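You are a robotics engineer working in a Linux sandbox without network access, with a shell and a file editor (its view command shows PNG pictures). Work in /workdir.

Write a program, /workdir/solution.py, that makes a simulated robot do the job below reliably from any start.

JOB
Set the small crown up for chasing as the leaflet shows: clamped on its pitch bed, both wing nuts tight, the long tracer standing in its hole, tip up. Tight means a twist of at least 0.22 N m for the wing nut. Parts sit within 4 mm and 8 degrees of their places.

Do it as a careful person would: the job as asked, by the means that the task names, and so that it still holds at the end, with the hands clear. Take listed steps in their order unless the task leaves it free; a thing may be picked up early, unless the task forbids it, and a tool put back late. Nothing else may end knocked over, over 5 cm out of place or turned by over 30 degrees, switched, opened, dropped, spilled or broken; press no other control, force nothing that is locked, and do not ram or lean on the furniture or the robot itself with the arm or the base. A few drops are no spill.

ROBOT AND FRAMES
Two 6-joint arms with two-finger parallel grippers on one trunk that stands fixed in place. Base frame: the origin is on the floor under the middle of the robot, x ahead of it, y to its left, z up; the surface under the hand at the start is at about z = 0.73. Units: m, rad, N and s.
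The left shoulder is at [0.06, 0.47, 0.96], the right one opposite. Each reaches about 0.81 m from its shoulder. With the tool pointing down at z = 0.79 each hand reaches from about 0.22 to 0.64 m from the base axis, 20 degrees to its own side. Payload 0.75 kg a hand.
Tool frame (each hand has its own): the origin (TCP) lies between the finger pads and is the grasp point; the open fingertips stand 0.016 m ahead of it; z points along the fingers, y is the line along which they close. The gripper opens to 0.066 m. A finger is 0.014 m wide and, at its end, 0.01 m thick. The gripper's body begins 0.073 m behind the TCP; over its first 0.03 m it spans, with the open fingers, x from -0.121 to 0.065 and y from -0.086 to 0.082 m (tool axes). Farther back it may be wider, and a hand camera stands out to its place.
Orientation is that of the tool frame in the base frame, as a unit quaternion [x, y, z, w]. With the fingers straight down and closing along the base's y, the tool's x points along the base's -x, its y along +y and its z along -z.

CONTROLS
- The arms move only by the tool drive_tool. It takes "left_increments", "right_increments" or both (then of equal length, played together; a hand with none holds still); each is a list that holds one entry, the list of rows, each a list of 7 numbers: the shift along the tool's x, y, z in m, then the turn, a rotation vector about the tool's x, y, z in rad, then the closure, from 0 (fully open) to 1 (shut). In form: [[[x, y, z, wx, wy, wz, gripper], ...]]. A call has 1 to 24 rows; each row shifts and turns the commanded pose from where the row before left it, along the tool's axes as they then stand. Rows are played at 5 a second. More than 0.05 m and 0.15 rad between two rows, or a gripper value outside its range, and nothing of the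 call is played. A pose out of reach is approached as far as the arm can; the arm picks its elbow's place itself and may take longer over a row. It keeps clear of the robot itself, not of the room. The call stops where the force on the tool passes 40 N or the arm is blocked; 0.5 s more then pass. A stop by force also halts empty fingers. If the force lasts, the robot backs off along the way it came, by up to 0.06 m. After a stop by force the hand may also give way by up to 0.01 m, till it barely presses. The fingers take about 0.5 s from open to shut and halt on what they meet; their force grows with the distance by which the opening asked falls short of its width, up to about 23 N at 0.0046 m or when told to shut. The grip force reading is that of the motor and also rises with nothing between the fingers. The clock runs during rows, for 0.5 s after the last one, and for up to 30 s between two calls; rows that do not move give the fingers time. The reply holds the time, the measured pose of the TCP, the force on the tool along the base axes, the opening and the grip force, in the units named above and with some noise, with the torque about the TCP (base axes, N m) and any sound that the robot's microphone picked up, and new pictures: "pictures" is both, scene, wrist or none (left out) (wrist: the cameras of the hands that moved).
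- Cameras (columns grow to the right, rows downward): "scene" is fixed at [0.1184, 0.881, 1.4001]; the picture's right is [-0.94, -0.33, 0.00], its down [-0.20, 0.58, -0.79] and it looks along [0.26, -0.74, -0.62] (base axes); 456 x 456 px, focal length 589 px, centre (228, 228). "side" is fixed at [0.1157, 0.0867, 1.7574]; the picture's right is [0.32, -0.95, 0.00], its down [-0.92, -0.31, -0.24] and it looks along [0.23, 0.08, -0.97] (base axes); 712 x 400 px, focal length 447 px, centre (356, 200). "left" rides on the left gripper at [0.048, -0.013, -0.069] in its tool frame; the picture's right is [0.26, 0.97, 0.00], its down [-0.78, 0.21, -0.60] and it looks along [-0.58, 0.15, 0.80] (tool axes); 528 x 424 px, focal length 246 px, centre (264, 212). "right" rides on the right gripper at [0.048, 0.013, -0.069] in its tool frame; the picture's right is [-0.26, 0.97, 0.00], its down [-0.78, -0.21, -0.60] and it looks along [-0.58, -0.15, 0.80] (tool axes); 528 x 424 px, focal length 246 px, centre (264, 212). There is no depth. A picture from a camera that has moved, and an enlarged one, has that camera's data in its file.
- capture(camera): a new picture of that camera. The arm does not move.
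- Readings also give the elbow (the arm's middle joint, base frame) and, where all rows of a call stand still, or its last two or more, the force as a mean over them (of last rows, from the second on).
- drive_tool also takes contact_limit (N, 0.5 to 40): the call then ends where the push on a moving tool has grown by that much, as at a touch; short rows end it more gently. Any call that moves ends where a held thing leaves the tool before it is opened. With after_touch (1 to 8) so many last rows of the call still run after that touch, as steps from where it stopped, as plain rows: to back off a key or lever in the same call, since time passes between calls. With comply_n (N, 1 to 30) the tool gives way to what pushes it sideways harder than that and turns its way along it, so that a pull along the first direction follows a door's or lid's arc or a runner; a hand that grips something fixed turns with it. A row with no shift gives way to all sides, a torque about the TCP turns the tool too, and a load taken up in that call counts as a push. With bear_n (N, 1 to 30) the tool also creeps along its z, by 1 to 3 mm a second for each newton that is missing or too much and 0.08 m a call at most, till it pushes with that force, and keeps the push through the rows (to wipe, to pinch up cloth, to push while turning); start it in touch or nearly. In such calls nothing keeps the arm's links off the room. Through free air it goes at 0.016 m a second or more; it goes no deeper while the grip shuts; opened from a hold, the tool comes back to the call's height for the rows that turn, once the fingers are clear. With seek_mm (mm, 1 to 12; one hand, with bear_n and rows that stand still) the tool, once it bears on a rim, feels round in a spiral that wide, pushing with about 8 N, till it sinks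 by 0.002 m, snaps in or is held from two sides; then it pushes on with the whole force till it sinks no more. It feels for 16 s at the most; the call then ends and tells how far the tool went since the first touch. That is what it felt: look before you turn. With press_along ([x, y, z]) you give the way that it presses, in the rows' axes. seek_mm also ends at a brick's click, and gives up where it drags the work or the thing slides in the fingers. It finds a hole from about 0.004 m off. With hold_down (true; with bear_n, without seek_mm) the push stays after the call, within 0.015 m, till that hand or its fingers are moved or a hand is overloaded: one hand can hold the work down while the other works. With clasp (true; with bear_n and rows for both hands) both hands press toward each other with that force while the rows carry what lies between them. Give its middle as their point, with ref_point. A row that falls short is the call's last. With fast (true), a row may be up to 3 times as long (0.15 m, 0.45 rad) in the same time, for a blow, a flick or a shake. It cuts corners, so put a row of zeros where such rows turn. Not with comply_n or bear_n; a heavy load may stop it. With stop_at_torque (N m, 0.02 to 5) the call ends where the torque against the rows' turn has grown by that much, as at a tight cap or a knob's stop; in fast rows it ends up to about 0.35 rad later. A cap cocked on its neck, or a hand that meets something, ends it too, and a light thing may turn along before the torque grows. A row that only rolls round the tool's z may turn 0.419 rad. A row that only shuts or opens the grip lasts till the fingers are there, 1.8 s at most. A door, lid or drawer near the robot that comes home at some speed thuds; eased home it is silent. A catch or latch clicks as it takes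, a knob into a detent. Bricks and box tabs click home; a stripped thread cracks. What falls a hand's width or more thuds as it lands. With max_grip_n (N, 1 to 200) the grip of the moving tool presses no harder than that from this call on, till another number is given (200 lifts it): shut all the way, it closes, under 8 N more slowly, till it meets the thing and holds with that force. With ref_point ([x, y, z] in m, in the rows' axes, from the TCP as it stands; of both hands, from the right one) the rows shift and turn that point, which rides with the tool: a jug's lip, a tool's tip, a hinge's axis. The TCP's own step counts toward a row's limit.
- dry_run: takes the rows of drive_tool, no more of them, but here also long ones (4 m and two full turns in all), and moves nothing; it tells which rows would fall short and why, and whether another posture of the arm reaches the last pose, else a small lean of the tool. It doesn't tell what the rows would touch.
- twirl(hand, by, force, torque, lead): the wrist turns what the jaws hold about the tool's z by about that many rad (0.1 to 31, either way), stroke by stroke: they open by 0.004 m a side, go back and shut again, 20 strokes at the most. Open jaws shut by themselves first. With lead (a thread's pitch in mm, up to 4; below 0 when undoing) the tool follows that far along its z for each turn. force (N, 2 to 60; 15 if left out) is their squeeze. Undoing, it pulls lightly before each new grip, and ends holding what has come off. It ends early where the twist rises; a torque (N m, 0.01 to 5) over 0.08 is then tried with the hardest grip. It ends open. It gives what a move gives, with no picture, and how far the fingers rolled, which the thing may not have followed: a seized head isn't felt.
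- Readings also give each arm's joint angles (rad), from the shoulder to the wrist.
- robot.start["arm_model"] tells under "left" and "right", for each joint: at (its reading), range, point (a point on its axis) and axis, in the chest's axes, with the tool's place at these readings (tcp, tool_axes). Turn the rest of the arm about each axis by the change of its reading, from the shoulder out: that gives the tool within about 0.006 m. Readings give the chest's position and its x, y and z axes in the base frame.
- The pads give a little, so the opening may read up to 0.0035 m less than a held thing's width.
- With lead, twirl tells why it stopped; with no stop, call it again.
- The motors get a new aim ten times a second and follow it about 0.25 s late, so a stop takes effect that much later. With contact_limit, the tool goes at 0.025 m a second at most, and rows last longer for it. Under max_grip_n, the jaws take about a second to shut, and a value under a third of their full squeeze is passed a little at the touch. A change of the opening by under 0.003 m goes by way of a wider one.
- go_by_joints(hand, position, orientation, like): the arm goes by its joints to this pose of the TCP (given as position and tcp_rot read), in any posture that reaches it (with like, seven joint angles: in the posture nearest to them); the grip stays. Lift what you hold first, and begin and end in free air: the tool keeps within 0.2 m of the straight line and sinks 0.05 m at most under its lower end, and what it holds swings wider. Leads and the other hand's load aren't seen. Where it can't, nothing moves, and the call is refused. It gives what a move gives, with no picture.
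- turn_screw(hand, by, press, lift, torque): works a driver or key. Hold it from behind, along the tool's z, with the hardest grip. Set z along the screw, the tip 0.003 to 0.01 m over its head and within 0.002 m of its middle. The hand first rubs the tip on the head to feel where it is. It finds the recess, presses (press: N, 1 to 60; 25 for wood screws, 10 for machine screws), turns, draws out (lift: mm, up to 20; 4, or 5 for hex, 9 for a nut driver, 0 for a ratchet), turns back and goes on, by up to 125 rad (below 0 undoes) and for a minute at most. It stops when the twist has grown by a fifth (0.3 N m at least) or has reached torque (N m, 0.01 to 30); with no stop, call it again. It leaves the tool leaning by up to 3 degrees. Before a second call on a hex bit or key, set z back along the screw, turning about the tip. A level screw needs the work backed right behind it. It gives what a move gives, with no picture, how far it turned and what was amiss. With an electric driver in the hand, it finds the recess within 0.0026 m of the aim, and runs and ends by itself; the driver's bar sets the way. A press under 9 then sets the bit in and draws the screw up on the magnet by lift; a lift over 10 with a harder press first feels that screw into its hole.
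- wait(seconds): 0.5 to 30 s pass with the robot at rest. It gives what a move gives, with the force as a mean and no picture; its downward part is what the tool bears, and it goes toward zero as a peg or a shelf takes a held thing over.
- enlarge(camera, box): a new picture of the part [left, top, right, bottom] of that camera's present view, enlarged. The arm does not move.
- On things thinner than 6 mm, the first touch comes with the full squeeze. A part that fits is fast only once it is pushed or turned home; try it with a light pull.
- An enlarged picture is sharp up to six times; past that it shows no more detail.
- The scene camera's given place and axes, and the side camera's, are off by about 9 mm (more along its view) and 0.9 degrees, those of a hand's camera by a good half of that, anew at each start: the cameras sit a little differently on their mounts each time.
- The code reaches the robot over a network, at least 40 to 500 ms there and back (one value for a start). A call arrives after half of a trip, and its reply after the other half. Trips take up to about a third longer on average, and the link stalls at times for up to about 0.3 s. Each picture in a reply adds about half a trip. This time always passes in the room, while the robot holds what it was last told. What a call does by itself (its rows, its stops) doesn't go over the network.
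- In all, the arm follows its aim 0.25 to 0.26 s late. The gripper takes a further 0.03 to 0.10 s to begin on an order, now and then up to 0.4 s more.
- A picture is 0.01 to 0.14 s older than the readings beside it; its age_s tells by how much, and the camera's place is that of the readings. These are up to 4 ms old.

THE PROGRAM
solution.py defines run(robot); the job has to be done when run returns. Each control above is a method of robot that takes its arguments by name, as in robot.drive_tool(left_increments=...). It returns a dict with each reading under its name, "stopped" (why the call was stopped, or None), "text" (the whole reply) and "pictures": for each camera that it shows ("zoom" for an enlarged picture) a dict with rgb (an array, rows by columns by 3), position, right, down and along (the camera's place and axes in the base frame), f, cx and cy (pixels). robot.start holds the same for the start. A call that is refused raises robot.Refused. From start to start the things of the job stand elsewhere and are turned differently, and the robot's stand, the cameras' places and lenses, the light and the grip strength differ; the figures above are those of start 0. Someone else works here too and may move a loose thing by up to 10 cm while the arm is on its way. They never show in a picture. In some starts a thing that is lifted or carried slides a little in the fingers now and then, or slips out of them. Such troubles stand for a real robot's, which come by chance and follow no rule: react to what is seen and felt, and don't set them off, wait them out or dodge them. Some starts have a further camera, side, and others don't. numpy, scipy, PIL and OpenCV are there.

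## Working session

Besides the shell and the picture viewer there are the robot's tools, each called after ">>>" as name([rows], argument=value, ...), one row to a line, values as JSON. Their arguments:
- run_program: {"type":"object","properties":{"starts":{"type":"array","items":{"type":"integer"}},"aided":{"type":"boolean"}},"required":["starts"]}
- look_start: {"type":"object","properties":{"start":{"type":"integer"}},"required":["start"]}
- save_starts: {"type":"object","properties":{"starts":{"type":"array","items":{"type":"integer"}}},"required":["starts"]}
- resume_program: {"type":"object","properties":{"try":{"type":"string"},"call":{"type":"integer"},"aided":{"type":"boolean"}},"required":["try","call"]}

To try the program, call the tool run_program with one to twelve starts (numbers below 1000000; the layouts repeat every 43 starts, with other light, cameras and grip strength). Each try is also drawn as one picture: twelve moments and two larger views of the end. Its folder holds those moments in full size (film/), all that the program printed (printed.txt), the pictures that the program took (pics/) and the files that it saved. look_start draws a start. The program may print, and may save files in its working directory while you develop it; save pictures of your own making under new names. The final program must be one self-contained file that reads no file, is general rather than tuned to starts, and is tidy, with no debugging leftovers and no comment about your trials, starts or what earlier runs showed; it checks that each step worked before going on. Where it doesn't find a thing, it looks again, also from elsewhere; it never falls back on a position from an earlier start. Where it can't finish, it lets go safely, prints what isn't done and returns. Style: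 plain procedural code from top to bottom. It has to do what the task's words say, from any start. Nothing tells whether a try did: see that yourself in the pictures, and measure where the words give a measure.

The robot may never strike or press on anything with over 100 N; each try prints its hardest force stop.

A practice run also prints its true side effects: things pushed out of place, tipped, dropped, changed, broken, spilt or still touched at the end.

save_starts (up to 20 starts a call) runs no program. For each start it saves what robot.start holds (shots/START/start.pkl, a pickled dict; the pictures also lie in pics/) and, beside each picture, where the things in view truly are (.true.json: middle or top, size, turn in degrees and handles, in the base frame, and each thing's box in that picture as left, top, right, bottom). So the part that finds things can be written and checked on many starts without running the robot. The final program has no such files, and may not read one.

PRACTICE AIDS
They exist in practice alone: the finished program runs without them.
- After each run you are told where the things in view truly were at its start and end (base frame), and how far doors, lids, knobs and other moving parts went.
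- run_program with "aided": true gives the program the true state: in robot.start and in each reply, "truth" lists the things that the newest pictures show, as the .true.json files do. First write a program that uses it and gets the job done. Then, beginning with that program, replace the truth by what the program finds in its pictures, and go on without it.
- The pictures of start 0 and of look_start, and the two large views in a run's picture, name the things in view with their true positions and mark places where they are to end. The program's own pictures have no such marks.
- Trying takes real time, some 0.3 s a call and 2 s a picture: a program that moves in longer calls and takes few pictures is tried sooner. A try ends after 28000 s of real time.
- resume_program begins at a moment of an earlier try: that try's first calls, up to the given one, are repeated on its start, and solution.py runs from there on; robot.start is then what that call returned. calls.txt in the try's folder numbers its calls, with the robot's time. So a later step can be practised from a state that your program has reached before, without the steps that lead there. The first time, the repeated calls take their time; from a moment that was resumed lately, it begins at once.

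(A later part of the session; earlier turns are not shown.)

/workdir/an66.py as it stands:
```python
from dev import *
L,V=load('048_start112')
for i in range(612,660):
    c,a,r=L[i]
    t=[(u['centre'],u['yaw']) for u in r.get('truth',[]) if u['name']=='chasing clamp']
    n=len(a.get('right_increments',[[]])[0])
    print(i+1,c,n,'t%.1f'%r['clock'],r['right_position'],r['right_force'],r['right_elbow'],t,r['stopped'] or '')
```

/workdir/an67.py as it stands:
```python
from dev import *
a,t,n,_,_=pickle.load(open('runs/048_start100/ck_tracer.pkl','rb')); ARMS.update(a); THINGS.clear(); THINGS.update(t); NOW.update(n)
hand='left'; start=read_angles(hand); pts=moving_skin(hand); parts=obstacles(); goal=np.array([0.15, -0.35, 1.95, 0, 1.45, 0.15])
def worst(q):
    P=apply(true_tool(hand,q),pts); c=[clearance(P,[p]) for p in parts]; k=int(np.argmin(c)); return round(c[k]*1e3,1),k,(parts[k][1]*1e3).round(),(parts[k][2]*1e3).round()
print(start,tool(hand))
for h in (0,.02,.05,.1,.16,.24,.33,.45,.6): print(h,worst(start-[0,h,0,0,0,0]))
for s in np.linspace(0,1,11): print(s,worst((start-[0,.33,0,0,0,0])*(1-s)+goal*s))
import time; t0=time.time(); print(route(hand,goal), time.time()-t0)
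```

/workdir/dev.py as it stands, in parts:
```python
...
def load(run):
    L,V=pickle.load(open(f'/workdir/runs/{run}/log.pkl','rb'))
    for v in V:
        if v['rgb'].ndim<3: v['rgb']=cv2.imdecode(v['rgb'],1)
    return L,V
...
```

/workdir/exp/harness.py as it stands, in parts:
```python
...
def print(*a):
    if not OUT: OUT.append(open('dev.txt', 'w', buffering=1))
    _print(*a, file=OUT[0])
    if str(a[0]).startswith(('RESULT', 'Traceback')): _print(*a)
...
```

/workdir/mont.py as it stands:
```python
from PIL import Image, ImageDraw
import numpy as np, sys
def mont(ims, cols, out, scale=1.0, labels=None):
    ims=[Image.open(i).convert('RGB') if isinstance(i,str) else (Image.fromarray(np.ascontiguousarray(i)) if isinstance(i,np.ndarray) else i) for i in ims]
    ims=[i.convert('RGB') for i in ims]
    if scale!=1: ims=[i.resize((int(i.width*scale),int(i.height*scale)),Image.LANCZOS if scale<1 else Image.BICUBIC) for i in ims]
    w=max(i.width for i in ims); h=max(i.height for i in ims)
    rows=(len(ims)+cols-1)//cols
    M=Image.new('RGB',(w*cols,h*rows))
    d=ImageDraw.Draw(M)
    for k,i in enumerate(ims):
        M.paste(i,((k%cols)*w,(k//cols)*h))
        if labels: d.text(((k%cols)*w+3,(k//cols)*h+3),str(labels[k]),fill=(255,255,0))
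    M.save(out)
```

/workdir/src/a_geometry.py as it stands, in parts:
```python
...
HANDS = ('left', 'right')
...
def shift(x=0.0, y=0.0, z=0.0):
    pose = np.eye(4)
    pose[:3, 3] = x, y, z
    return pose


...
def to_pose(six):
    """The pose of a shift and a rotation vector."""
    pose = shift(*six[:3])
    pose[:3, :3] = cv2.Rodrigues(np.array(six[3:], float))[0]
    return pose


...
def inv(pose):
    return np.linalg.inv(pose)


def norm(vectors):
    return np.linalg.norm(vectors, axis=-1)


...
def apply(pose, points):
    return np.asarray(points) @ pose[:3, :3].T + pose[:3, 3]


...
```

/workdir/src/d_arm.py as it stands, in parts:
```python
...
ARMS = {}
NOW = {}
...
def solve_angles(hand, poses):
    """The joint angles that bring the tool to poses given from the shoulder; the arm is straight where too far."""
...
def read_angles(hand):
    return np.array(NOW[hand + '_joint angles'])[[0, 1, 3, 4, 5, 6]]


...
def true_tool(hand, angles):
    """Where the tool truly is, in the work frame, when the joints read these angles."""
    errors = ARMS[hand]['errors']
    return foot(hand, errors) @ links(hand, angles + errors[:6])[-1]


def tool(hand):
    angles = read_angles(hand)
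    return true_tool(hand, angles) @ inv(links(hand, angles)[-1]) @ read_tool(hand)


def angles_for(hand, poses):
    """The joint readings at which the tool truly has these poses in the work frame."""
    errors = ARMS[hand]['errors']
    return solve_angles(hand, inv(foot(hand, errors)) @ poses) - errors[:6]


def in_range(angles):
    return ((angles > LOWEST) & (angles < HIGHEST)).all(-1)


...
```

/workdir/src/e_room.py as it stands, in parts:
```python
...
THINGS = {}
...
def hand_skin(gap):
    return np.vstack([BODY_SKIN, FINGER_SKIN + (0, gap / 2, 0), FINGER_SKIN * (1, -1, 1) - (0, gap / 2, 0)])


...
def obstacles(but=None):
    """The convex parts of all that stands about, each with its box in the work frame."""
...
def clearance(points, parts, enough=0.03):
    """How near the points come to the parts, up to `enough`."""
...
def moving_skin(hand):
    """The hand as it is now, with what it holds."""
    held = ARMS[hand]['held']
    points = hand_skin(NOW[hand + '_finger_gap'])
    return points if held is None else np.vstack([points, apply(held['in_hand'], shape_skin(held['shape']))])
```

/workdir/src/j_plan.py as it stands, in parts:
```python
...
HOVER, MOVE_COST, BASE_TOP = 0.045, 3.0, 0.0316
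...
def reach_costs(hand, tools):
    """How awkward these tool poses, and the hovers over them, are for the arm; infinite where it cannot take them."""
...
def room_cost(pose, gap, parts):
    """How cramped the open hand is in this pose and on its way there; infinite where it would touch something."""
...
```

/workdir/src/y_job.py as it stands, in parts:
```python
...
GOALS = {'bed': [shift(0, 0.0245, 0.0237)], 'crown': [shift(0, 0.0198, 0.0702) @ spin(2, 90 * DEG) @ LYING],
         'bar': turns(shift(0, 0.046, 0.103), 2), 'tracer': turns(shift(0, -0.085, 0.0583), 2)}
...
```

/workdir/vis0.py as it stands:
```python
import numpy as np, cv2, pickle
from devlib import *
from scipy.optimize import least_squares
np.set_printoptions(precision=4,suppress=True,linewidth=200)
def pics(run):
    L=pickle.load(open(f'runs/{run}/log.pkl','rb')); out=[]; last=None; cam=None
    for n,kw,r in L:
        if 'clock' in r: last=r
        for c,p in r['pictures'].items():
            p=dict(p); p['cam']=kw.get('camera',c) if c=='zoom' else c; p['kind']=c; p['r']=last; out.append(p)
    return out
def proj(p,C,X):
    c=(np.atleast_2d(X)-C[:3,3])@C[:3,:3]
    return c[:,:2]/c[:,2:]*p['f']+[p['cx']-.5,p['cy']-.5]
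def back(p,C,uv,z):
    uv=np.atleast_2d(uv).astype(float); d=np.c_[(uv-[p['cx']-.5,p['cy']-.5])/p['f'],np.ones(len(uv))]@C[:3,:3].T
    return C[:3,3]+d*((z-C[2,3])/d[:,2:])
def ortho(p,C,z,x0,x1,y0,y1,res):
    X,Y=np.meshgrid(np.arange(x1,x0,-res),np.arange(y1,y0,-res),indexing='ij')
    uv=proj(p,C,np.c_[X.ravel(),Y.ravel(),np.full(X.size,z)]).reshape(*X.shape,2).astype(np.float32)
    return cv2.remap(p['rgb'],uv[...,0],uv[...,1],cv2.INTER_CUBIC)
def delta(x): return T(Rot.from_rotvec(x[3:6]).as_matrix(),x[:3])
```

```bash
cd /workdir; cat >> an67.py <<'E'
for h in np.arange(0,.12,.01): print('up',h,worst(start-[0,h,0,0,0,0]))
for b in np.arange(0,.06,.005):
    q=angles_for(hand,true_tool(hand,start)@shift(z=-b)); print('back',b,in_range(q),q,worst(q))
print(NOW['left_finger_gap'])
E
python3 an67.py | tail -26; sed -i "s/r\['clock'\],r\['right_position'\],r\['right_force'\],r\['right_elbow'\]/r.get('clock',0),r.get('right_position'),r.get('right_force'),r.get('right_elbow')/; s/r\['stopped'\]/r.get('stopped')/" an66.py; python3 an66.py
```

```text
None 1.1428067684173584
up 0.0 (np.float64(9.4), 36, array([ -5., -90.,  11.]), array([  5., -80.,  84.]))
up 0.01 (np.float64(8.5), 37, array([ -5., -90.,  84.]), array([  5., -80., 106.]))
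up 0.02 (np.float64(7.5), 37, array([ -5., -90.,  84.]), array([  5., -80., 106.]))
up 0.03 (np.float64(6.6), 37, array([ -5., -90.,  84.]), array([  5., -80., 106.]))
up 0.04 (np.float64(5.7), 37, array([ -5., -90.,  84.]), array([  5., -80., 106.]))
up 0.05 (np.float64(7.7), 37, array([ -5., -90.,  84.]), array([  5., -80., 106.]))
up 0.06 (np.float64(11.8), 37, array([ -5., -90.,  84.]), array([  5., -80., 106.]))
up 0.07 (np.float64(16.0), 37, array([ -5., -90.,  84.]), array([  5., -80., 106.]))
up 0.08 (np.float64(20.4), 37, array([ -5., -90.,  84.]), array([  5., -80., 106.]))
up 0.09 (np.float64(23.6), 20, array([-380., -920., -145.]), array([-210.,  480.,  215.]))
up 0.1 (np.float64(24.8), 20, array([-380., -920., -145.]), array([-210.,  480.,  215.]))
up 0.11 (np.float64(26.0), 20, array([-380., -920., -145.]), array([-210.,  480.,  215.]))
back 0.0 True [ 1.161  0.419  1.93  -1.143  0.777 -1.203] (np.float64(9.4), 36, array([ -5., -90.,  11.]), array([  5., -80.,  84.]))
back 0.005 True [ 1.169  0.407  1.934 -1.134  0.786 -1.209] (np.float64(8.8), 20, array([-380., -920., -145.]), array([-210.,  480.,  215.]))
back 0.01 True [ 1.177  0.395  1.939 -1.124  0.794 -1.214] (np.float64(6.7), 20, array([-380., -920., -145.]), array([-210.,  480.,  215.]))
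back 0.015 True [ 1.185  0.383  1.942 -1.115  0.803 -1.22 ] (np.float64(4.6), 20, array([-380., -920., -145.]), array([-210.,  480.,  215.]))
back 0.02 True [ 1.193  0.372  1.946 -1.105  0.812 -1.226] (np.float64(2.5), 20, array([-380., -920., -145.]), array([-210.,  480.,  215.]))
back 0.025 True [ 1.201  0.36   1.949 -1.096  0.822 -1.231] (np.float64(0.3), 20, array([-380., -920., -145.]), array([-210.,  480.,  215.]))
back 0.03 True [ 1.209  0.349  1.952 -1.087  0.831 -1.237] (np.float64(-1.8), 20, array([-380., -920., -145.]), array([-210.,  480.,  215.]))
back 0.035 True [ 1.217  0.338  1.955 -1.078  0.841 -1.242] (np.float64(-3.9), 20, array([-380., -920., -145.]), array([-210.,  480.,  215.]))
back 0.04 True [ 1.225  0.326  1.958 -1.068  0.851 -1.248] (np.float64(-6.0), 20, array([-380., -920., -145.]), array([-210.,  480.,  215.]))
back 0.045 True [ 1.233  0.315  1.96  -1.06   0.861 -1.253] (np.float64(-8.1), 20, array([-380., -920., -145.]), array([-210.,  480.,  215.]))
back 0.05 True [ 1.242  0.304  1.962 -1.051  0.871 -1.258] (np.float64(-10.3), 20, array([-380., -920., -145.]), array([-210.,  480.,  215.]))
back 0.055 True [ 1.25   0.293  1.964 -1.042  0.881 -1.264] (np.float64(-11.4), 20, array([-380., -920., -145.]), array([-210.,  480.,  215.]))
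0.0297
613 enlarge 0 t0.0 None None None [([0.371, -0.015, 0.807], -95.0)] 
614 drive_tool 12 t913.5 [0.3328, -0.0788, 0.8346] [2.0, 2.0, -4.8] [0.1817, -0.2974, 1.1847] [([0.371, -0.015, 0.807], -95.0)] 
615 capture 0 t0.0 None None None [([0.371, -0.015, 0.807], -95.0)] 
616 enlarge 0 t0.0 None None None [([0.371, -0.015, 0.807], -95.0)] 
617 drive_tool 4 t915.2 [0.3334, -0.0798, 0.8134] [-5.7, -8.2, 0.7] [0.1865, -0.2889, 1.1722] [([0.371, -0.015, 0.807], -95.0)] 
618 drive_tool 1 t916.0 [0.3331, -0.0799, 0.8113] [-3.9, -7.1, 1.0] [0.1868, -0.2879, 1.1685] [([0.371, -0.015, 0.807], -95.0)] 
619 drive_tool 1 t916.9 [0.3334, -0.0793, 0.8094] [-1.2, -3.0, 2.7] [0.1909, -0.2895, 1.1699] [([0.371, -0.015, 0.807], -95.0)] 
620 drive_tool 1 t917.7 [0.3325, -0.08, 0.8062] [-0.7, -1.4, 2.4] [0.1913, -0.2849, 1.168] [([0.371, -0.015, 0.807], -95.0)] 
621 drive_tool 1 t918.5 [0.3329, -0.0797, 0.8039] [1.1, -1.2, 2.8] [0.188, -0.2863, 1.1649] [([0.371, -0.015, 0.807], -95.0)] 
622 drive_tool 1 t919.3 [0.3327, -0.08, 0.8019] [0.7, 0.7, 1.8] [0.1917, -0.2836, 1.1668] [([0.371, -0.015, 0.807], -95.0)] 
623 drive_tool 1 t920.1 [0.3323, -0.0805, 0.7985] [-0.6, -0.6, 2.6] [0.1935, -0.2816, 1.1645] [([0.371, -0.015, 0.807], -95.0)] 
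624 drive_tool 1 t920.9 [0.3324, -0.0803, 0.7959] [1.3, 0.4, 2.4] [0.1877, -0.283, 1.1615] [([0.371, -0.015, 0.807], -95.0)] 
625 drive_tool 1 t921.7 [0.3327, -0.0801, 0.7929] [0.7, 0.8, 4.1] [0.1937, -0.2841, 1.161] [([0.371, -0.015, 0.807], -95.0)] 
626 drive_tool 1 t922.5 [0.3327, -0.0801, 0.7926] [1.3, 2.2, 6.1] [0.1937, -0.2841, 1.161] [([0.371, -0.015, 0.807], -95.0)] 
627 drive_tool 1 t923.3 [0.333, -0.0798, 0.7924] [0.3, 0.9, 8.0] [0.1937, -0.2841, 1.161] [([0.371, -0.015, 0.807], -95.0)] 
628 drive_tool 1 t924.2 [0.333, -0.0797, 0.7924] [-0.3, -0.8, 7.5] [0.1937, -0.2841, 1.161] [([0.371, -0.015, 0.807], -95.0)] 
629 drive_tool 1 t926.1 [0.3336, -0.0796, 0.7924] [1.1, 1.3, 1.0] [0.1937, -0.2841, 1.161] [([0.371, -0.015, 0.807], -95.0)] 
630 drive_tool 7 t928.1 [0.3321, -0.0822, 0.8354] [0.0, 0.5, -4.3] [0.1807, -0.2938, 1.1795] [([0.371, -0.015, 0.807], -95.0)] 
631 drive_tool 9 t931.8 [0.344, -0.087, 0.8366] [-8.2, -5.7, 1.4] [0.269, -0.3139, 1.125] [([0.371, -0.015, 0.807], -95.0)] 
632 capture 0 t0.0 None None None [([0.371, -0.015, 0.807], -95.0)] 
633 enlarge 0 t0.0 None None None [([0.371, -0.015, 0.807], -95.0)] 
634 drive_tool 4 t934.0 [0.341, -0.086, 0.8141] [2.0, -0.1, 2.9] [0.2732, -0.3124, 1.1146] [([0.371, -0.015, 0.807], -95.0)] 
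635 drive_tool 1 t934.8 [0.34, -0.0844, 0.8108] [1.1, 0.1, 2.5] [0.2717, -0.3104, 1.112] [([0.371, -0.015, 0.807], -95.0)] 
636 drive_tool 1 t935.8 [0.3393, -0.0851, 0.8064] [-1.9, -1.6, 2.2] [0.2758, -0.309, 1.1096] [([0.371, -0.015, 0.807], -95.0)] 
637 drive_tool 1 t936.6 [0.3388, -0.0858, 0.802] [-6.6, -5.1, 2.1] [0.2754, -0.3094, 1.1062] [([0.371, -0.015, 0.807], -95.0)] 
638 drive_tool 1 t937.4 [0.3408, -0.084, 0.8008] [-1.5, -1.6, 2.4] [0.2754, -0.3094, 1.1062] [([0.371, -0.015, 0.807], -95.0)] 
639 drive_tool 1 t938.2 [0.3409, -0.084, 0.7978] [-1.6, -1.7, 3.5] [0.2752, -0.3066, 1.1051] [([0.371, -0.015, 0.807], -95.0)] 
640 drive_tool 1 t939.0 [0.3391, -0.0853, 0.7941] [-5.8, -4.5, 3.4] [0.2736, -0.3076, 1.1034] [([0.371, -0.015, 0.807], -95.0)] 
641 drive_tool 1 t939.8 [0.3397, -0.0848, 0.7935] [-3.4, -3.0, 2.5] [0.2736, -0.3076, 1.1034] [([0.371, -0.015, 0.807], -95.0)] 
642 drive_tool 1 t940.8 [0.3398, -0.0846, 0.7934] [-2.1, -2.2, 3.7] [0.2736, -0.3076, 1.1034] [([0.371, -0.015, 0.807], -95.0)] 
643 drive_tool 7 t942.8 [0.3404, -0.0848, 0.8364] [5.1, 3.0, -5.5] [0.2628, -0.3134, 1.1281] [([0.371, -0.015, 0.807], -95.0)] 
644 capture 0 t0.0 None None None [([0.371, -0.015, 0.807], -95.0)] 
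645 enlarge 0 t0.0 None None None [([0.371, -0.015, 0.807], -95.0)] 
646 drive_tool 22 t948.4 [0.3485, -0.0841, 0.8515] [1.3, 0.3, 2.1] [0.1322, -0.2962, 1.2018] [([0.371, -0.015, 0.807], -95.0)] 
647 capture 0 t0.0 None None None [([0.371, -0.015, 0.807], -95.0)] 
648 enlarge 0 t0.0 None None None [([0.371, -0.015, 0.807], -95.0)] 
649 drive_tool 13 t952.1 [0.3187, 0.0027, 1.0264] [-8.8, -13.8, -7.0] [0.1746, -0.2584, 1.1485] [([0.371, -0.015, 0.807], -95.0)] 
650 capture 0 t0.0 None None None [([0.371, -0.015, 0.807], -95.0)] 
651 drive_tool 13 t956.6 [0.3492, -0.1011, 0.8519] [4.1, 7.5, -3.8] [0.1372, -0.3011, 1.2037] [([0.371, -0.015, 0.807], -95.0)] 
652 capture 0 t0.0 None None None [([0.371, -0.015, 0.807], -95.0)] 
653 enlarge 0 t0.0 None None None [([0.371, -0.015, 0.807], -95.0)] 
654 drive_tool 3 t958.4 [0.3507, -0.0985, 0.8464] [-3.6, -6.7, 1.7] [0.14, -0.3006, 1.2038] [([0.371, -0.015, 0.807], -95.0)] 
655 drive_tool 1 t959.2 [0.3521, -0.0975, 0.8442] [-0.7, -1.4, 2.6] [0.1409, -0.3002, 1.203] [([0.371, -0.015, 0.807], -95.0)] 
656 drive_tool 1 t960.0 [0.3527, -0.0993, 0.8407] [-2.5, -4.3, 1.6] [0.1416, -0.2991, 1.1995] [([0.371, -0.015, 0.807], -95.0)] 
657 drive_tool 1 t960.8 [0.3533, -0.0993, 0.8386] [-1.7, -1.8, 3.0] [0.1431, -0.2988, 1.1983] [([0.371, -0.015, 0.807], -95.0)] 
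658 drive_tool 1 t961.6 [0.3538, -0.0985, 0.8372] [-0.5, 0.8, 2.0] [0.1403, -0.2963, 1.199] [([0.371, -0.015, 0.807], -95.0)] 
659 drive_tool 1 t962.4 [0.3529, -0.0998, 0.8342] [0.3, 1.6, 2.2] [0.1416, -0.2943, 1.1989] [([0.371, -0.015, 0.807], -95.0)] 
660 drive_tool 1 t963.2 [0.3523, -0.0999, 0.831] [-0.3, 1.2, 2.5] [0.1431, -0.2938, 1.1987] [([0.371, -0.015, 0.807], -95.0)] 
```

```bash
cd /workdir; cat > an66.py <<'E'
from dev import *
import pickle
for run in sys.argv[1:]:
    L,V=pickle.load(open(f'runs/{run}/log.pkl','rb')); last=None; lastn=0
    for i,(c,a,r) in enumerate(L):
        t=[(u['centre'],u['yaw']) for u in r.get('truth',[]) if u['name']=='chasing clamp']
        if t and (last is None or norm(np.array(t[0][0])-last[0][0])>.0015 or abs(t[0][1]-last[0][1])>1): print(run,i+1,c,t,'previously seen at',lastn); last=t
        if t and c in('capture','enlarge'): lastn=i+1
E
python3 an66.py $(cd runs; ls -d 048_* 046_*) 2>&1 | tail -50
```

```text
046_start43 1 go_by_joints [([0.367, 0.202, 0.807], -90.0)] previously seen at 0
046_start44 1 go_by_joints [([0.367, 0.102, 0.807], -90.0)] previously seen at 0
046_start45 1 go_by_joints [([0.367, 0.002, 0.807], -90.0)] previously seen at 0
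Traceback (most recent call last):
  File "/workdir/an66.py", line 4, in <module>
    L,V=pickle.load(open(f'runs/{run}/log.pkl','rb')); last=None; lastn=0
                    ~~~~^^^^^^^^^^^^^^^^^^^^^^^^^^^^
FileNotFoundError: [Errno 2] No such file or directory: 'runs/046_start46/log.pkl'
```

```bash
cd /workdir; python3 an66.py $(cd runs; ls 048_*/log.pkl | xargs -n1 dirname) 2>&1 | tail -50
```

```text
048_start100 1 go_by_joints [([0.367, 0.202, 0.807], -90.0)] previously seen at 0
048_start105 1 go_by_joints [([0.367, 0.002, 0.807], -90.0)] previously seen at 0
048_start109 1 go_by_joints [([0.367, -0.098, 0.807], -90.0)] previously seen at 0
048_start111 1 go_by_joints [([0.417, -0.048, 0.807], -90.0)] previously seen at 0
048_start112 1 go_by_joints [([0.367, 0.002, 0.807], -90.0)] previously seen at 0
048_start112 598 drive_tool [([0.371, -0.015, 0.807], -95.0)] previously seen at 596
048_start113 1 go_by_joints [([0.367, 0.002, 0.807], -90.0)] previously seen at 0
048_start115 1 go_by_joints [([0.367, 0.052, 0.807], -90.0)] previously seen at 0
048_start46 1 go_by_joints [([0.417, 0.052, 0.807], -90.0)] previously seen at 0
048_start63 1 go_by_joints [([0.467, 0.102, 0.807], -90.0)] previously seen at 0
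048_start65 1 go_by_joints [([0.417, 0.052, 0.807], -90.0)] previously seen at 0
048_start92 1 go_by_joints [([0.417, 0.052, 0.807], -90.0)] previously seen at 0
048_start95 1 go_by_joints [([0.417, -0.048, 0.807], -90.0)] previously seen at 0
```

```bash
cd /workdir; cat > an68.py <<'E'
from dev import *
L,V=load('048_start112')
for i in range(593,604):
    c,a,r=L[i]
    t=[(u['centre'],u['yaw']) for u in r.get('truth',[]) if u['name']=='chasing clamp']
    n=len(a.get('right_increments',a.get('left_increments',[[]]))[0])
    print(i+1,c,list(a)[:1],n,'t%.1f'%r.get('clock',0),r.get('right_position'),r.get('right_force'),r.get('right_finger_gap'),r.get('right_joint angles'),t,r.get('stopped') or '')
    if i in(596,597): print(r['text'][:1500])
a,t,n,_,_=pickle.load(open('runs/048_start112/ck_tight_nut.pkl','rb')); ARMS.update(a); THINGS.clear(); THINGS.update(t); NOW.update(n)
hand='right'; start=read_angles(hand); pts=moving_skin(hand); parts=obstacles()
print(start, tool(hand))
def worst(q):
    P=apply(true_tool(hand,q),pts); c=[clearance(P,[p]) for p in parts]; k=int(np.argmin(c)); return round(c[k]*1e3,1),k,(parts[k][1]*1e3).round(),(parts[k][2]*1e3).round()
aim=ARMS[hand]['aim']
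for k in (596,597,598):
  if L[k][0]=='drive_tool':
    for row in L[k][1]['right_increments'][0]:
        aim=aim@to_pose(row[:6]); q=solve_angles(hand,aim); print(k+1,q,(true_tool(hand,q)[:3,3]*1e3).round(),row[6],worst(q))
E
python3 an68.py
```

```text
594 drive_tool ['right_increments'] 4 t887.9 [0.4347, 0.0504, 0.9229] [-2.1, -3.3, 1.2] 0.0328 [0.944, 0.979, 0.0, 0.475, 0.01, 1.379, -1.07] [([0.367, 0.002, 0.807], -90.0)] 
595 drive_tool ['right_increments'] 4 t889.3 [0.4348, 0.0507, 0.9224] [-8.6, -10.8, -1.7] 0.0557 [0.944, 0.981, 0.0, 0.471, 0.01, 1.379, -2.588] [([0.367, 0.002, 0.807], -90.0)] 
596 capture ['camera'] 0 t0.0 None None None None [([0.367, 0.002, 0.807], -90.0)] 
597 go_by_joints ['hand'] 0 t892.1 [0.4342, 0.0492, 0.9113] [-1.5, -1.2, 1.8] 0.0557 [0.942, 0.99, 0.0, 0.489, 0.01, 1.37, -2.595] [([0.367, 0.002, 0.807], -90.0)] 
clock: 892.1
left_position: [0.3262, 0.4302, 1.0574]
left_tcp_rot: [-0.003, 0.999, -0.009, 0.05]
left_force: [0.5, 0.4, 0.7]
left_torque: [0.02, 0.01, -0.02]
left_finger_gap: 0.066
left_gripper_force: 0.0
left_joint angles: [0.145, -0.363, 0.0, 1.951, 0.005, 1.452, 0.148]
left_elbow: [0.0103, 0.4765, 1.2624]
right_position: [0.4342, 0.0492, 0.9113]
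right_tcp_rot: [0.97, 0.194, 0.103, -0.103]
right_force: [-1.5, -1.2, 1.8]
right_torque: [0.07, -0.06, -0.02]
right_finger_gap: 0.0557
right_gripper_force: 0.1
right_joint angles: [0.942, 0.99, 0.0, 0.489, 0.01, 1.37, -2.595]
right_elbow: [0.2264, -0.2427, 1.0746]
chest position: [0.0001, 0.0001, 0.9599]
chest axes: [[1.0, 0.0, 0.0], [0.0, 1.0, 0.0], [0.0, 0.0, 1.0]]
598 drive_tool ['right_increments'] 24 t897.5 [0.5038, -0.2581, 0.823] [9.2, 5.3, -3.2] 0.0297 [0.436, 0.623, 0.0, 1.457, 0.026, 1.028, 0.124] [([0.371, -0.015, 0.807], -95.0)] 
clock: 897.5
left_position: [0.3262, 0.4302, 1.0574]
left_tcp_rot: [-0.003, 0.999, -0.009, 0.05]
left_force: [-0.6, -0.9, -0.3]
left_torque: [0.02, 0.04, -0.01]
left_finger_gap: 0.066
left_gripper_force: 0.0
left_joint angles: [0.145, -0.363, 0.0, 1.951, 0.005, 1.452, 0.148]
left_elbow: [0.0103, 0.4765, 1.2624]
right_position: [0.5038, -0.2581, 0.823]
right_tcp_rot: [-0.149, 0.989, 0.015, 0.013]
right_force: [9.2, 5.3, -3.2]
right_torque: [-0.08, 0.03, 0.11]
right_finger_gap: 0.0297
right_gripper_force: 0.0
right_joint angles: [0.436, 0.623, 0.0, 1.457, 0.026, 1.028, 0.124]
right_elbow: [0.2605, -0.3774, 1.1652]
right joints allow a turn about the tool's z of: [2.793, -3.142]
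chest position: [0.0001, 0.0001, 0.9599]
chest axes: [[1.0, 0.0, 0.0], [0.0, 1.0, 0.0], [0.0, 0.0, 1.0]]
599 drive_tool ['right_increments'] 3 t898.7 [0.4951, -0.2836, 0.8183] [9.5, 4.5, -4.4] 0.0297 [0.396, 0.588, 0.0, 1.539, 0.026, 1.0, 0.353] [([0.371, -0.015, 0.807], -95.0)] 
600 capture ['camera'] 0 t0.0 None None None None [([0.371, -0.015, 0.807], -95.0)] 
601 enlarge ['camera'] 0 t0.0 None None None None [([0.371, -0.015, 0.807], -95.0)] 
602 drive_tool ['right_increments'] 4 t900.9 [0.4973, -0.2844, 0.7967] [0.6, 0.5, 3.9] 0.0297 [0.394, 0.627, 0.0, 1.552, 0.019, 0.941, 0.367] [([0.371, -0.015, 0.807], -95.0)] 
603 drive_tool ['right_increments'] 1 t901.7 [0.4969, -0.2844, 0.7935] [-0.4, -0.1, 2.1] 0.0297 [0.394, 0.635, 0.0, 1.552, 0.019, 0.937, 0.368] [([0.371, -0.015, 0.807], -95.0)] 
604 drive_tool ['right_increments'] 1 t902.5 [0.4974, -0.2836, 0.7904] [-0.9, -0.8, 2.2] 0.0297 [0.394, 0.641, 0.0, 1.552, 0.024, 0.927, 0.365] [([0.371, -0.015, 0.807], -95.0)] 
[ 0.944  0.981  0.471  0.01   1.379 -2.588] [[ 0.913  0.371  0.17   0.068]
 [ 0.326 -0.914  0.243  0.048]
 [ 0.245 -0.167 -0.955  0.178]
 [ 0.     0.     0.     1.   ]]
598 [ 0.92   0.958  0.532  0.012  1.353 -2.486] [ 77.  36. 171.] 0.5484848484848486 (np.float64(19.2), 31, array([ 73.,  36., 118.]), array([ 87.,  45., 137.]))
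598 [ 0.899  0.942  0.573  0.013  1.339 -2.372] [ 86.  25. 168.] 0.5484848484848486 (np.float64(21.0), 31, array([ 73.,  36., 118.]), array([ 87.,  45., 137.]))
598 [ 0.878  0.926  0.613  0.013  1.324 -2.258] [ 94.  14. 165.] 0.5484848484848486 (np.float64(17.8), 31, array([ 73.,  36., 118.]), array([ 87.,  45., 137.]))
598 [ 0.857  0.91   0.654  0.014  1.31  -2.144] [101.   3. 162.] 0.5484848484848486 (np.float64(20.7), 31, array([ 73.,  36., 118.]), array([ 87.,  45., 137.]))
598 [ 0.836  0.894  0.694  0.014  1.295 -2.03 ] [109.  -9. 158.] 0.5484848484848486 (30.0, 0, array([ -85., -120.,    8.]), array([ 85., 120.,  32.]))
598 [ 0.815  0.877  0.734  0.015  1.281 -1.916] [115. -21. 155.] 0.5484848484848486 (30.0, 0, array([ -85., -120.,    8.]), array([ 85., 120.,  32.]))
598 [ 0.793  0.861  0.775  0.016  1.267 -1.802] [121. -33. 151.] 0.5484848484848486 (30.0, 0, array([ -85., -120.,    8.]), array([ 85., 120.,  32.]))
598 [ 0.772  0.845  0.815  0.016  1.252 -1.688] [127. -46. 148.] 0.5484848484848486 (30.0, 0, array([ -85., -120.,    8.]), array([ 85., 120.,  32.]))
598 [ 0.751  0.829  0.856  0.017  1.238 -1.574] [132. -58. 145.] 0.5484848484848486 (30.0, 0, array([ -85., -120.,    8.]), array([ 85., 120.,  32.]))
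598 [ 0.73   0.812  0.896  0.017  1.224 -1.46 ] [137. -71. 141.] 0.5484848484848486 (30.0, 0, array([ -85., -120.,    8.]), array([ 85., 120.,  32.]))
598 [ 0.709  0.796  0.936  0.018  1.209 -1.346] [141. -84. 138.] 0.5484848484848486 (30.0, 0, array([ -85., -120.,    8.]), array([ 85., 120.,  32.]))
598 [ 0.688  0.78   0.977  0.018  1.195 -1.232] [144. -98. 134.] 0.5484848484848486 (30.0, 0, array([ -85., -120.,    8.]), array([ 85., 120.,  32.]))
598 [ 0.667  0.764  1.017  0.019  1.18  -1.118] [ 147. -111.  131.] 0.5484848484848486 (30.0, 0, array([ -85., -120.,    8.]), array([ 85., 120.,  32.]))
598 [ 0.645  0.748  1.058  0.019  1.166 -1.004] [ 149. -124.  128.] 0.5484848484848486 (30.0, 0, array([ -85., -120.,    8.]), array([ 85., 120.,  32.]))
598 [ 0.624  0.731  1.098  0.02   1.152 -0.89 ] [ 151. -138.  124.] 0.5484848484848486 (30.0, 0, array([ -85., -120.,    8.]), array([ 85., 120.,  32.]))
598 [ 0.603  0.715  1.139  0.02   1.137 -0.776] [ 152. -151.  121.] 0.5484848484848486 (30.0, 0, array([ -85., -120.,    8.]), array([ 85., 120.,  32.]))
598 [ 0.582  0.699  1.179  0.021  1.123 -0.662] [ 153. -165.  118.] 0.5484848484848486 (30.0, 0, array([ -85., -120.,    8.]), array([ 85., 120.,  32.]))
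598 [ 0.561  0.683  1.219  0.021  1.109 -0.548] [ 153. -178.  114.] 0.5484848484848486 (30.0, 0, array([ -85., -120.,    8.]), array([ 85., 120.,  32.]))
598 [ 0.54   0.666  1.26   0.022  1.094 -0.434] [ 153. -192.  111.] 0.5484848484848486 (30.0, 0, array([ -85., -120.,    8.]), array([ 85., 120.,  32.]))
598 [ 0.519  0.65   1.3    0.022  1.08  -0.32 ] [ 152. -206.  108.] 0.5484848484848486 (30.0, 0, array([ -85., -120.,    8.]), array([ 85., 120.,  32.]))
598 [ 0.498  0.634  1.341  0.023  1.065 -0.206] [ 150. -219.  104.] 0.5484848484848486 (30.0, 0, array([ -85., -120.,    8.]), array([ 85., 120.,  32.]))
598 [ 0.476  0.618  1.381  0.023  1.051 -0.092] [ 148. -233.  101.] 0.5484848484848486 (30.0, 0, array([ -85., -120.,    8.]), array([ 85., 120.,  32.]))
598 [0.455 0.602 1.421 0.024 1.037 0.022] [ 146. -246.   98.] 0.5484848484848486 (30.0, 0, array([ -85., -120.,    8.]), array([ 85., 120.,  32.]))
598 [0.434 0.585 1.462 0.024 1.022 0.136] [ 142. -259.   95.] 0.5484848484848486 (30.0, 0, array([ -85., -120.,    8.]), array([ 85., 120.,  32.]))
599 [0.413 0.569 1.502 0.025 1.008 0.25 ] [ 139. -272.   92.] 0.5484848484848486 (30.0, 0, array([ -85., -120.,    8.]), array([ 85., 120.,  32.]))
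599 [0.392 0.553 1.543 0.025 0.994 0.364] [ 134. -285.   89.] 0.5484848484848486 (30.0, 0, array([ -85., -120.,    8.]), array([ 85., 120.,  32.]))
599 [0.392 0.553 1.543 0.025 0.994 0.364] [ 134. -285.   89.] 0.5484848484848486 (30.0, 0, array([ -85., -120.,    8.]), array([ 85., 120.,  32.]))
```

```bash
cd /workdir; cat > an69.py <<'E'
from dev import *
for run in sorted(glob.glob('runs/048_*')):
    for ck in ('ready','bar','tight_nut','tight_other_nut'):
        a,t,n,_,_=pickle.load(open(f'{run}/ck_{ck}.pkl','rb')); ARMS.update(a); NOW.update(n)
        print(run[-9:],'%-16s'%ck,*[(h[0],int(ARMS[h]['adrift']),(ARMS[h]['trim']*1e3).round().astype(int).tolist(),'el %.2f'%read_angles(h)[2]) for h in HANDS])
E
python3 an69.py
```

```text
_start100 ready            ('l', 0, [0, -8, -13, -1, 2, -1], 'el 1.95') ('r', 0, [0, -15, -6, 2, -2, -1], 'el 0.69')
_start100 bar              ('l', 0, [0, -6, -14, -3, 4, 4], 'el 2.16') ('r', 0, [0, -12, -7, 0, -1, -1], 'el 1.96')
_start100 tight_nut        ('l', 1, [-1, -3, -11, 3, 4, -7], 'el 2.05') ('r', 0, [-1, -12, -5, -2, -4, -2], 'el 1.96')
_start100 tight_other_nut  ('l', 1, [-1, -5, -7, 3, 2, -6], 'el 1.58') ('r', 0, [-1, -12, -5, -2, -4, -2], 'el 1.96')
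_start105 ready            ('l', 0, [0, -9, -16, -2, 5, 3], 'el 1.95') ('r', 0, [0, -10, -10, 1, 1, -1], 'el 1.48')
_start105 bar              ('l', 0, [-3, -4, -31, -3, 15, 0], 'el 1.31') ('r', 0, [-2, -12, -10, -1, 1, -2], 'el 1.96')
_start105 tight_nut        ('l', 0, [-2, -4, -26, -2, 9, 1], 'el 1.95') ('r', 1, [2, -10, -22, 2, 13, 2], 'el 0.56')
_start105 tight_other_nut  ('l', 0, [-2, -4, -26, -2, 9, 1], 'el 1.95') ('r', 1, [1, -7, -24, 3, 11, 2], 'el 0.54')
_start109 ready            ('l', 0, [-2, -8, -12, 0, 3, -1], 'el 1.95') ('r', 0, [3, -12, -8, -1, -1, 1], 'el 1.64')
_start109 bar              ('l', 0, [0, -13, -12, 0, 2, 2], 'el 1.96') ('r', 0, [2, -10, -11, 2, 2, 4], 'el 0.92')
_start109 tight_nut        ('l', 0, [0, -13, -12, 0, 2, 2], 'el 1.96') ('r', 1, [0, -5, -7, -1, 2, 0], 'el 1.33')
_start109 tight_other_nut  ('l', 0, [0, -13, -12, 0, 2, 2], 'el 1.96') ('r', 1, [1, 0, -7, -3, 0, 1], 'el 0.68')
_start111 ready            ('l', 0, [-3, -10, -12, 1, 5, -1], 'el 1.95') ('r', 0, [1, -7, -18, 1, 6, 1], 'el 1.29')
_start111 bar              ('l', 0, [0, -9, -14, 0, 3, 7], 'el 1.94') ('r', 0, [-1, -7, -17, 1, 4, -1], 'el 0.68')
_start111 tight_nut        ('l', 0, [0, -9, -14, 0, 3, 7], 'el 1.95') ('r', 1, [0, 0, -17, -2, 8, 2], 'el 0.86')
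_start111 tight_other_nut  ('l', 0, [0, -9, -14, 0, 3, 7], 'el 1.95') ('r', 1, [1, -6, -7, -2, 1, 2], 'el 0.51')
_start112 ready            ('l', 0, [1, -12, -9, -2, 1, 4], 'el 1.94') ('r', 0, [5, -9, -17, -1, 9, 5], 'el 1.52')
_start112 bar              ('l', 0, [-3, -16, -4, 0, -1, -3], 'el 1.95') ('r', 0, [1, -12, -20, 1, 8, -2], 'el 0.51')
_start112 tight_nut        ('l', 0, [-3, -16, -4, 0, -1, -3], 'el 1.95') ('r', 1, [1, -5, -6, -1, 1, 0], 'el 0.47')
_start112 tight_other_nut  ('l', 0, [-3, -16, -4, 0, -1, -3], 'el 1.95') ('r', 1, [-1, -17, 3, 0, -2, -1], 'el 0.68')
_start113 ready            ('l', 0, [1, -7, -15, 1, 5, 2], 'el 1.93') ('r', 0, [3, -12, -8, -1, 1, 0], 'el 1.54')
_start113 bar              ('l', 0, [-3, -8, -22, 1, 10, -2], 'el 1.36') ('r', 0, [0, -10, -10, 1, 3, -1], 'el 1.95')
_start113 tight_nut        ('l', 0, [-4, -8, -19, 1, 7, -2], 'el 1.95') ('r', 1, [-1, -14, -10, 1, 1, 4], 'el 0.57')
_start113 tight_other_nut  ('l', 0, [-4, -8, -19, 1, 7, -2], 'el 1.95') ('r', 1, [-3, -16, -17, 3, 7, 3], 'el 0.63')
_start115 ready            ('l', 0, [3, -7, -14, 2, 7, 3], 'el 1.94') ('r', 0, [5, -7, -18, 2, 7, 4], 'el 1.40')
_start115 bar              ('l', 0, [-2, -7, -22, 4, 9, -3], 'el 1.23') ('r', 0, [5, -12, -10, -1, 3, 2], 'el 1.96')
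_start115 tight_nut        ('l', 1, [0, 1, -12, 0, 3, 1], 'el 1.05') ('r', 0, [1, 3, -16, 0, 8, 4], 'el 1.94')
_start115 tight_other_nut  ('l', 0, [0, 1, -17, 3, 5, -1], 'el 1.96') ('r', 1, [2, 11, -21, -1, 11, 5], 'el 0.53')
8_start46 ready            ('l', 0, [1, -9, -15, -1, 3, 0], 'el 1.94') ('r', 0, [1, -14, -11, -1, 3, 2], 'el 1.27')
8_start46 bar              ('l', 0, [-3, -6, -26, 1, 12, -6], 'el 0.88') ('r', 0, [1, -12, -12, -2, 3, -1], 'el 1.96')
8_start46 tight_nut        ('l', 0, [-1, -4, -19, -1, 11, -3], 'el 1.94') ('r', 1, [-2, -14, -20, 3, 5, 0], 'el 0.56')
8_start46 tight_other_nut  ('l', 1, [-4, -5, -10, 0, 5, -2], 'el 0.68') ('r', 0, [-4, -12, -18, 3, 4, -1], 'el 1.95')
8_start63 ready            ('l', 0, [2, -11, -12, -2, 7, 0], 'el 1.96') ('r', 0, [2, -5, -28, 1, 11, 1], 'el 0.80')
8_start63 bar              ('l', 0, [-3, -14, -6, 3, 2, -1], 'el 1.16') ('r', 0, [-2, -9, -15, 0, 4, 0], 'el 1.95')
8_start63 tight_nut        ('l', 1, [0, -4, -10, 4, 4, -1], 'el 1.43') ('r', 0, [-6, -6, -18, 5, 5, -8], 'el 1.96')
8_start63 tight_other_nut  ('l', 1, [0, -9, -8, 3, 3, -1], 'el 0.58') ('r', 0, [-6, -6, -18, 5, 5, -8], 'el 1.96')
8_start65 ready            ('l', 0, [-1, -11, -9, -2, 0, 2], 'el 1.96') ('r', 0, [1, -7, -19, 0, 7, -1], 'el 1.21')
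8_start65 bar              ('l', 0, [0, -12, -10, 1, 2, 0], 'el 1.23') ('r', 0, [-3, -11, -8, 0, -2, -3], 'el 1.96')
8_start65 tight_nut        ('l', 0, [2, -7, -17, -2, 7, 1], 'el 1.96') ('r', 1, [-2, -19, 3, 1, -3, 6], 'el 0.63')
8_start65 tight_other_nut  ('l', 1, [0, -4, -12, -1, 6, 1], 'el 0.62') ('r', 0, [-1, -14, -3, 1, -2, 4], 'el 1.97')
8_start92 ready            ('l', 0, [-1, -15, -7, 0, 3, 1], 'el 1.95') ('r', 0, [-1, -10, -18, 1, 8, -4], 'el 1.12')
8_start92 bar              ('l', 0, [-3, -19, -3, -1, 1, -1], 'el 1.30') ('r', 0, [-4, -11, -12, 0, 5, -5], 'el 1.96')
8_start92 tight_nut        ('l', 1, [0, -2, -20, -1, 10, 2], 'el 0.70') ('r', 0, [-1, -12, -1, 1, -1, -1], 'el 1.97')
8_start92 tight_other_nut  ('l', 0, [0, -13, -10, 0, 6, 2], 'el 1.96') ('r', 1, [-3, -12, 3, 0, -3, -2], 'el 0.54')
8_start95 ready            ('l', 0, [1, -10, -14, 0, 4, 1], 'el 1.95') ('r', 0, [-1, -12, -9, -2, 2, -4], 'el 2.32')
8_start95 bar              ('l', 0, [0, -10, -14, 4, 3, -2], 'el 1.95') ('r', 0, [-2, -12, -12, -1, 1, 0], 'el 0.82')
8_start95 tight_nut        ('l', 0, [0, -10, -14, 4, 3, -2], 'el 1.96') ('r', 1, [1, -11, -7, 2, 3, -5], 'el 0.48')
8_start95 tight_other_nut  ('l', 0, [0, -10, -14, 4, 3, -2], 'el 1.96') ('r', 1, [0, -8, -5, 2, 2, -5], 'el 0.89')
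```

```bash
cd /workdir; grep -n "tracer\|check_clamp" runs/048_start113/dev.txt | grep -v confirm | cut -c1-200 | tail -22; cat > an70.py <<'E'
from dev import *
L,V=load('048_start113')
a,t,n,_,_=pickle.load(open('runs/048_start113/ck_tight_nut.pkl','rb')); ARMS.update(a); THINGS.clear(); THINGS.update(t); NOW.update(n)
th=THINGS['tracer']; th['pose']=None
for v in V:
    if v['n'] in (750,751,784,785,716,717,718) and v['held']:
        ih=v['held'][1]; ARMS['right']['errors']=v['errors']; ARMS['right']['foot']=v['foot']
        for g in GOALS['tracer']:
            p=g@inv(ih); q=angles_for('right',np.array([p,shift(z=HOVER)@p]))
            print(v['n'],q.round(2).tolist(),in_range(q),clearance(apply(p,hand_skin(.009)),obstacles()))
for k in (42,43,64):
  for g in GOALS['tracer']:
    p=g@th['grasps'][k]['tool']; print(k,angles_for('right',np.array([p,shift(z=HOVER)@p])).round(2).tolist(),reach_costs('right',p[None]),room_cost(p,.016,obstacles()))
E
python3 an70.py
```

```text
6:#61  study tracer s0.65 [ 135.6 -282.8   15.5] [-31.8  87.  -32.4] T[ 2.8  2.2 -3.5] y-90.0 t90
59:#236  check_clamp False [([0.367, 0.002, 0.807], -90.0)]
118:#634 plan tracer ('right', 'g21 w9 l8>5', '[ -30.  -270.     4.9] [-120.   90.    0.]', False, 13.3) 1.6s
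125:#666 plan tracer ('right', 'g43 w9 l50>40', '[  0.  -85.   58.3] [  0.   0. 180.]', True, 9.8) 1.7s
129:#683  check_clamp False [([0.367, 0.002, 0.807], -90.0)]
133:#699 plan tracer ('right', 'g43 w9 l50>40', '[  0.  -85.   58.3] [  0.   0. 180.]', True, 11.2) 2.2s
137:#717  check_clamp False [([0.367, 0.002, 0.807], -90.0)]
141:#733 plan tracer ('right', 'g43 w9 l49>40', '[  0.  -85.   58.3] [  0.   0. 180.]', True, 12.5) 1.6s
145:#751  check_clamp False [([0.367, 0.002, 0.807], -90.0)]
149:#767 plan tracer ('right', 'g43 w9 l49>40', '[  0.  -85.   58.3] [  0.   0. 180.]', True, 14.1) 1.6s
153:#785  check_clamp False [([0.367, 0.002, 0.807], -90.0)]
157:#799 plan tracer ('right', 'g24 w9 l4>5', '[ -90.  -240.     4.9] [30. 90.  0.]', False, 14.2) 2.3s
164:#829 plan tracer ('right', 'g64 w9 l40>50', '[  0.  -85.   58.3] [0. 0. 0.]', True, 10.7) 1.9s
170:#850  check_clamp False [([0.367, 0.002, 0.807], -90.0)]
176:#877 SEAT tracer right t 1283.7
177:CK tracer call 877
717 [[1.17, 0.57, 1.83, -1.11, 0.72, -1.23], [1.17, 0.47, 1.81, -1.0, 0.78, -1.37]] [ True  True] -0.006809390782367586
717 [[0.72, 1.21, 0.54, 0.44, 1.95, 0.69], [0.72, 1.15, 0.5, 0.46, 2.03, 0.74]] [ True False] 0.015789918615995387
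751 [[1.18, 0.57, 1.83, -1.13, 0.74, -1.19], [1.18, 0.47, 1.82, -1.03, 0.79, -1.34]] [ True  True] -0.007593168816778684
751 [[0.72, 1.23, 0.5, 0.46, 1.98, 0.71], [0.72, 1.18, 0.45, 0.48, 2.07, 0.76]] [False False] 0.017899095057110376
785 [[1.17, 0.57, 1.83, -1.11, 0.73, -1.22], [1.17, 0.47, 1.81, -1.01, 0.79, -1.36]] [ True  True] -0.007020006225793851
785 [[0.72, 1.21, 0.54, 0.44, 1.95, 0.7], [0.72, 1.16, 0.5, 0.47, 2.04, 0.75]] [ True False] 0.016094103502080598
42 [[1.17, 0.58, 1.8, -1.05, 0.75, 1.89], [1.17, 0.48, 1.79, -0.96, 0.81, 1.76]] [0.995] 0
42 [[0.72, 1.17, 0.62, 0.44, 1.89, -2.45], [0.72, 1.11, 0.59, 0.46, 1.97, -2.4]] [2.365] 0
43 [[1.17, 0.58, 1.8, -1.05, 0.75, -1.25], [1.17, 0.48, 1.79, -0.96, 0.81, -1.38]] [0.995] inf
43 [[0.72, 1.17, 0.62, 0.44, 1.89, 0.7], [0.72, 1.11, 0.59, 0.46, 1.97, 0.74]] [2.365] 0
64 [[1.23, 0.57, 1.84, -1.27, 0.85, 2.1], [1.23, 0.47, 1.83, -1.18, 0.89, 1.97]] [1.554] 0
64 [[0.69, 1.38, 0.2, 0.63, 2.19, -2.29], [0.69, 1.31, 0.2, 0.66, 2.25, -2.23]] [inf] 0
```

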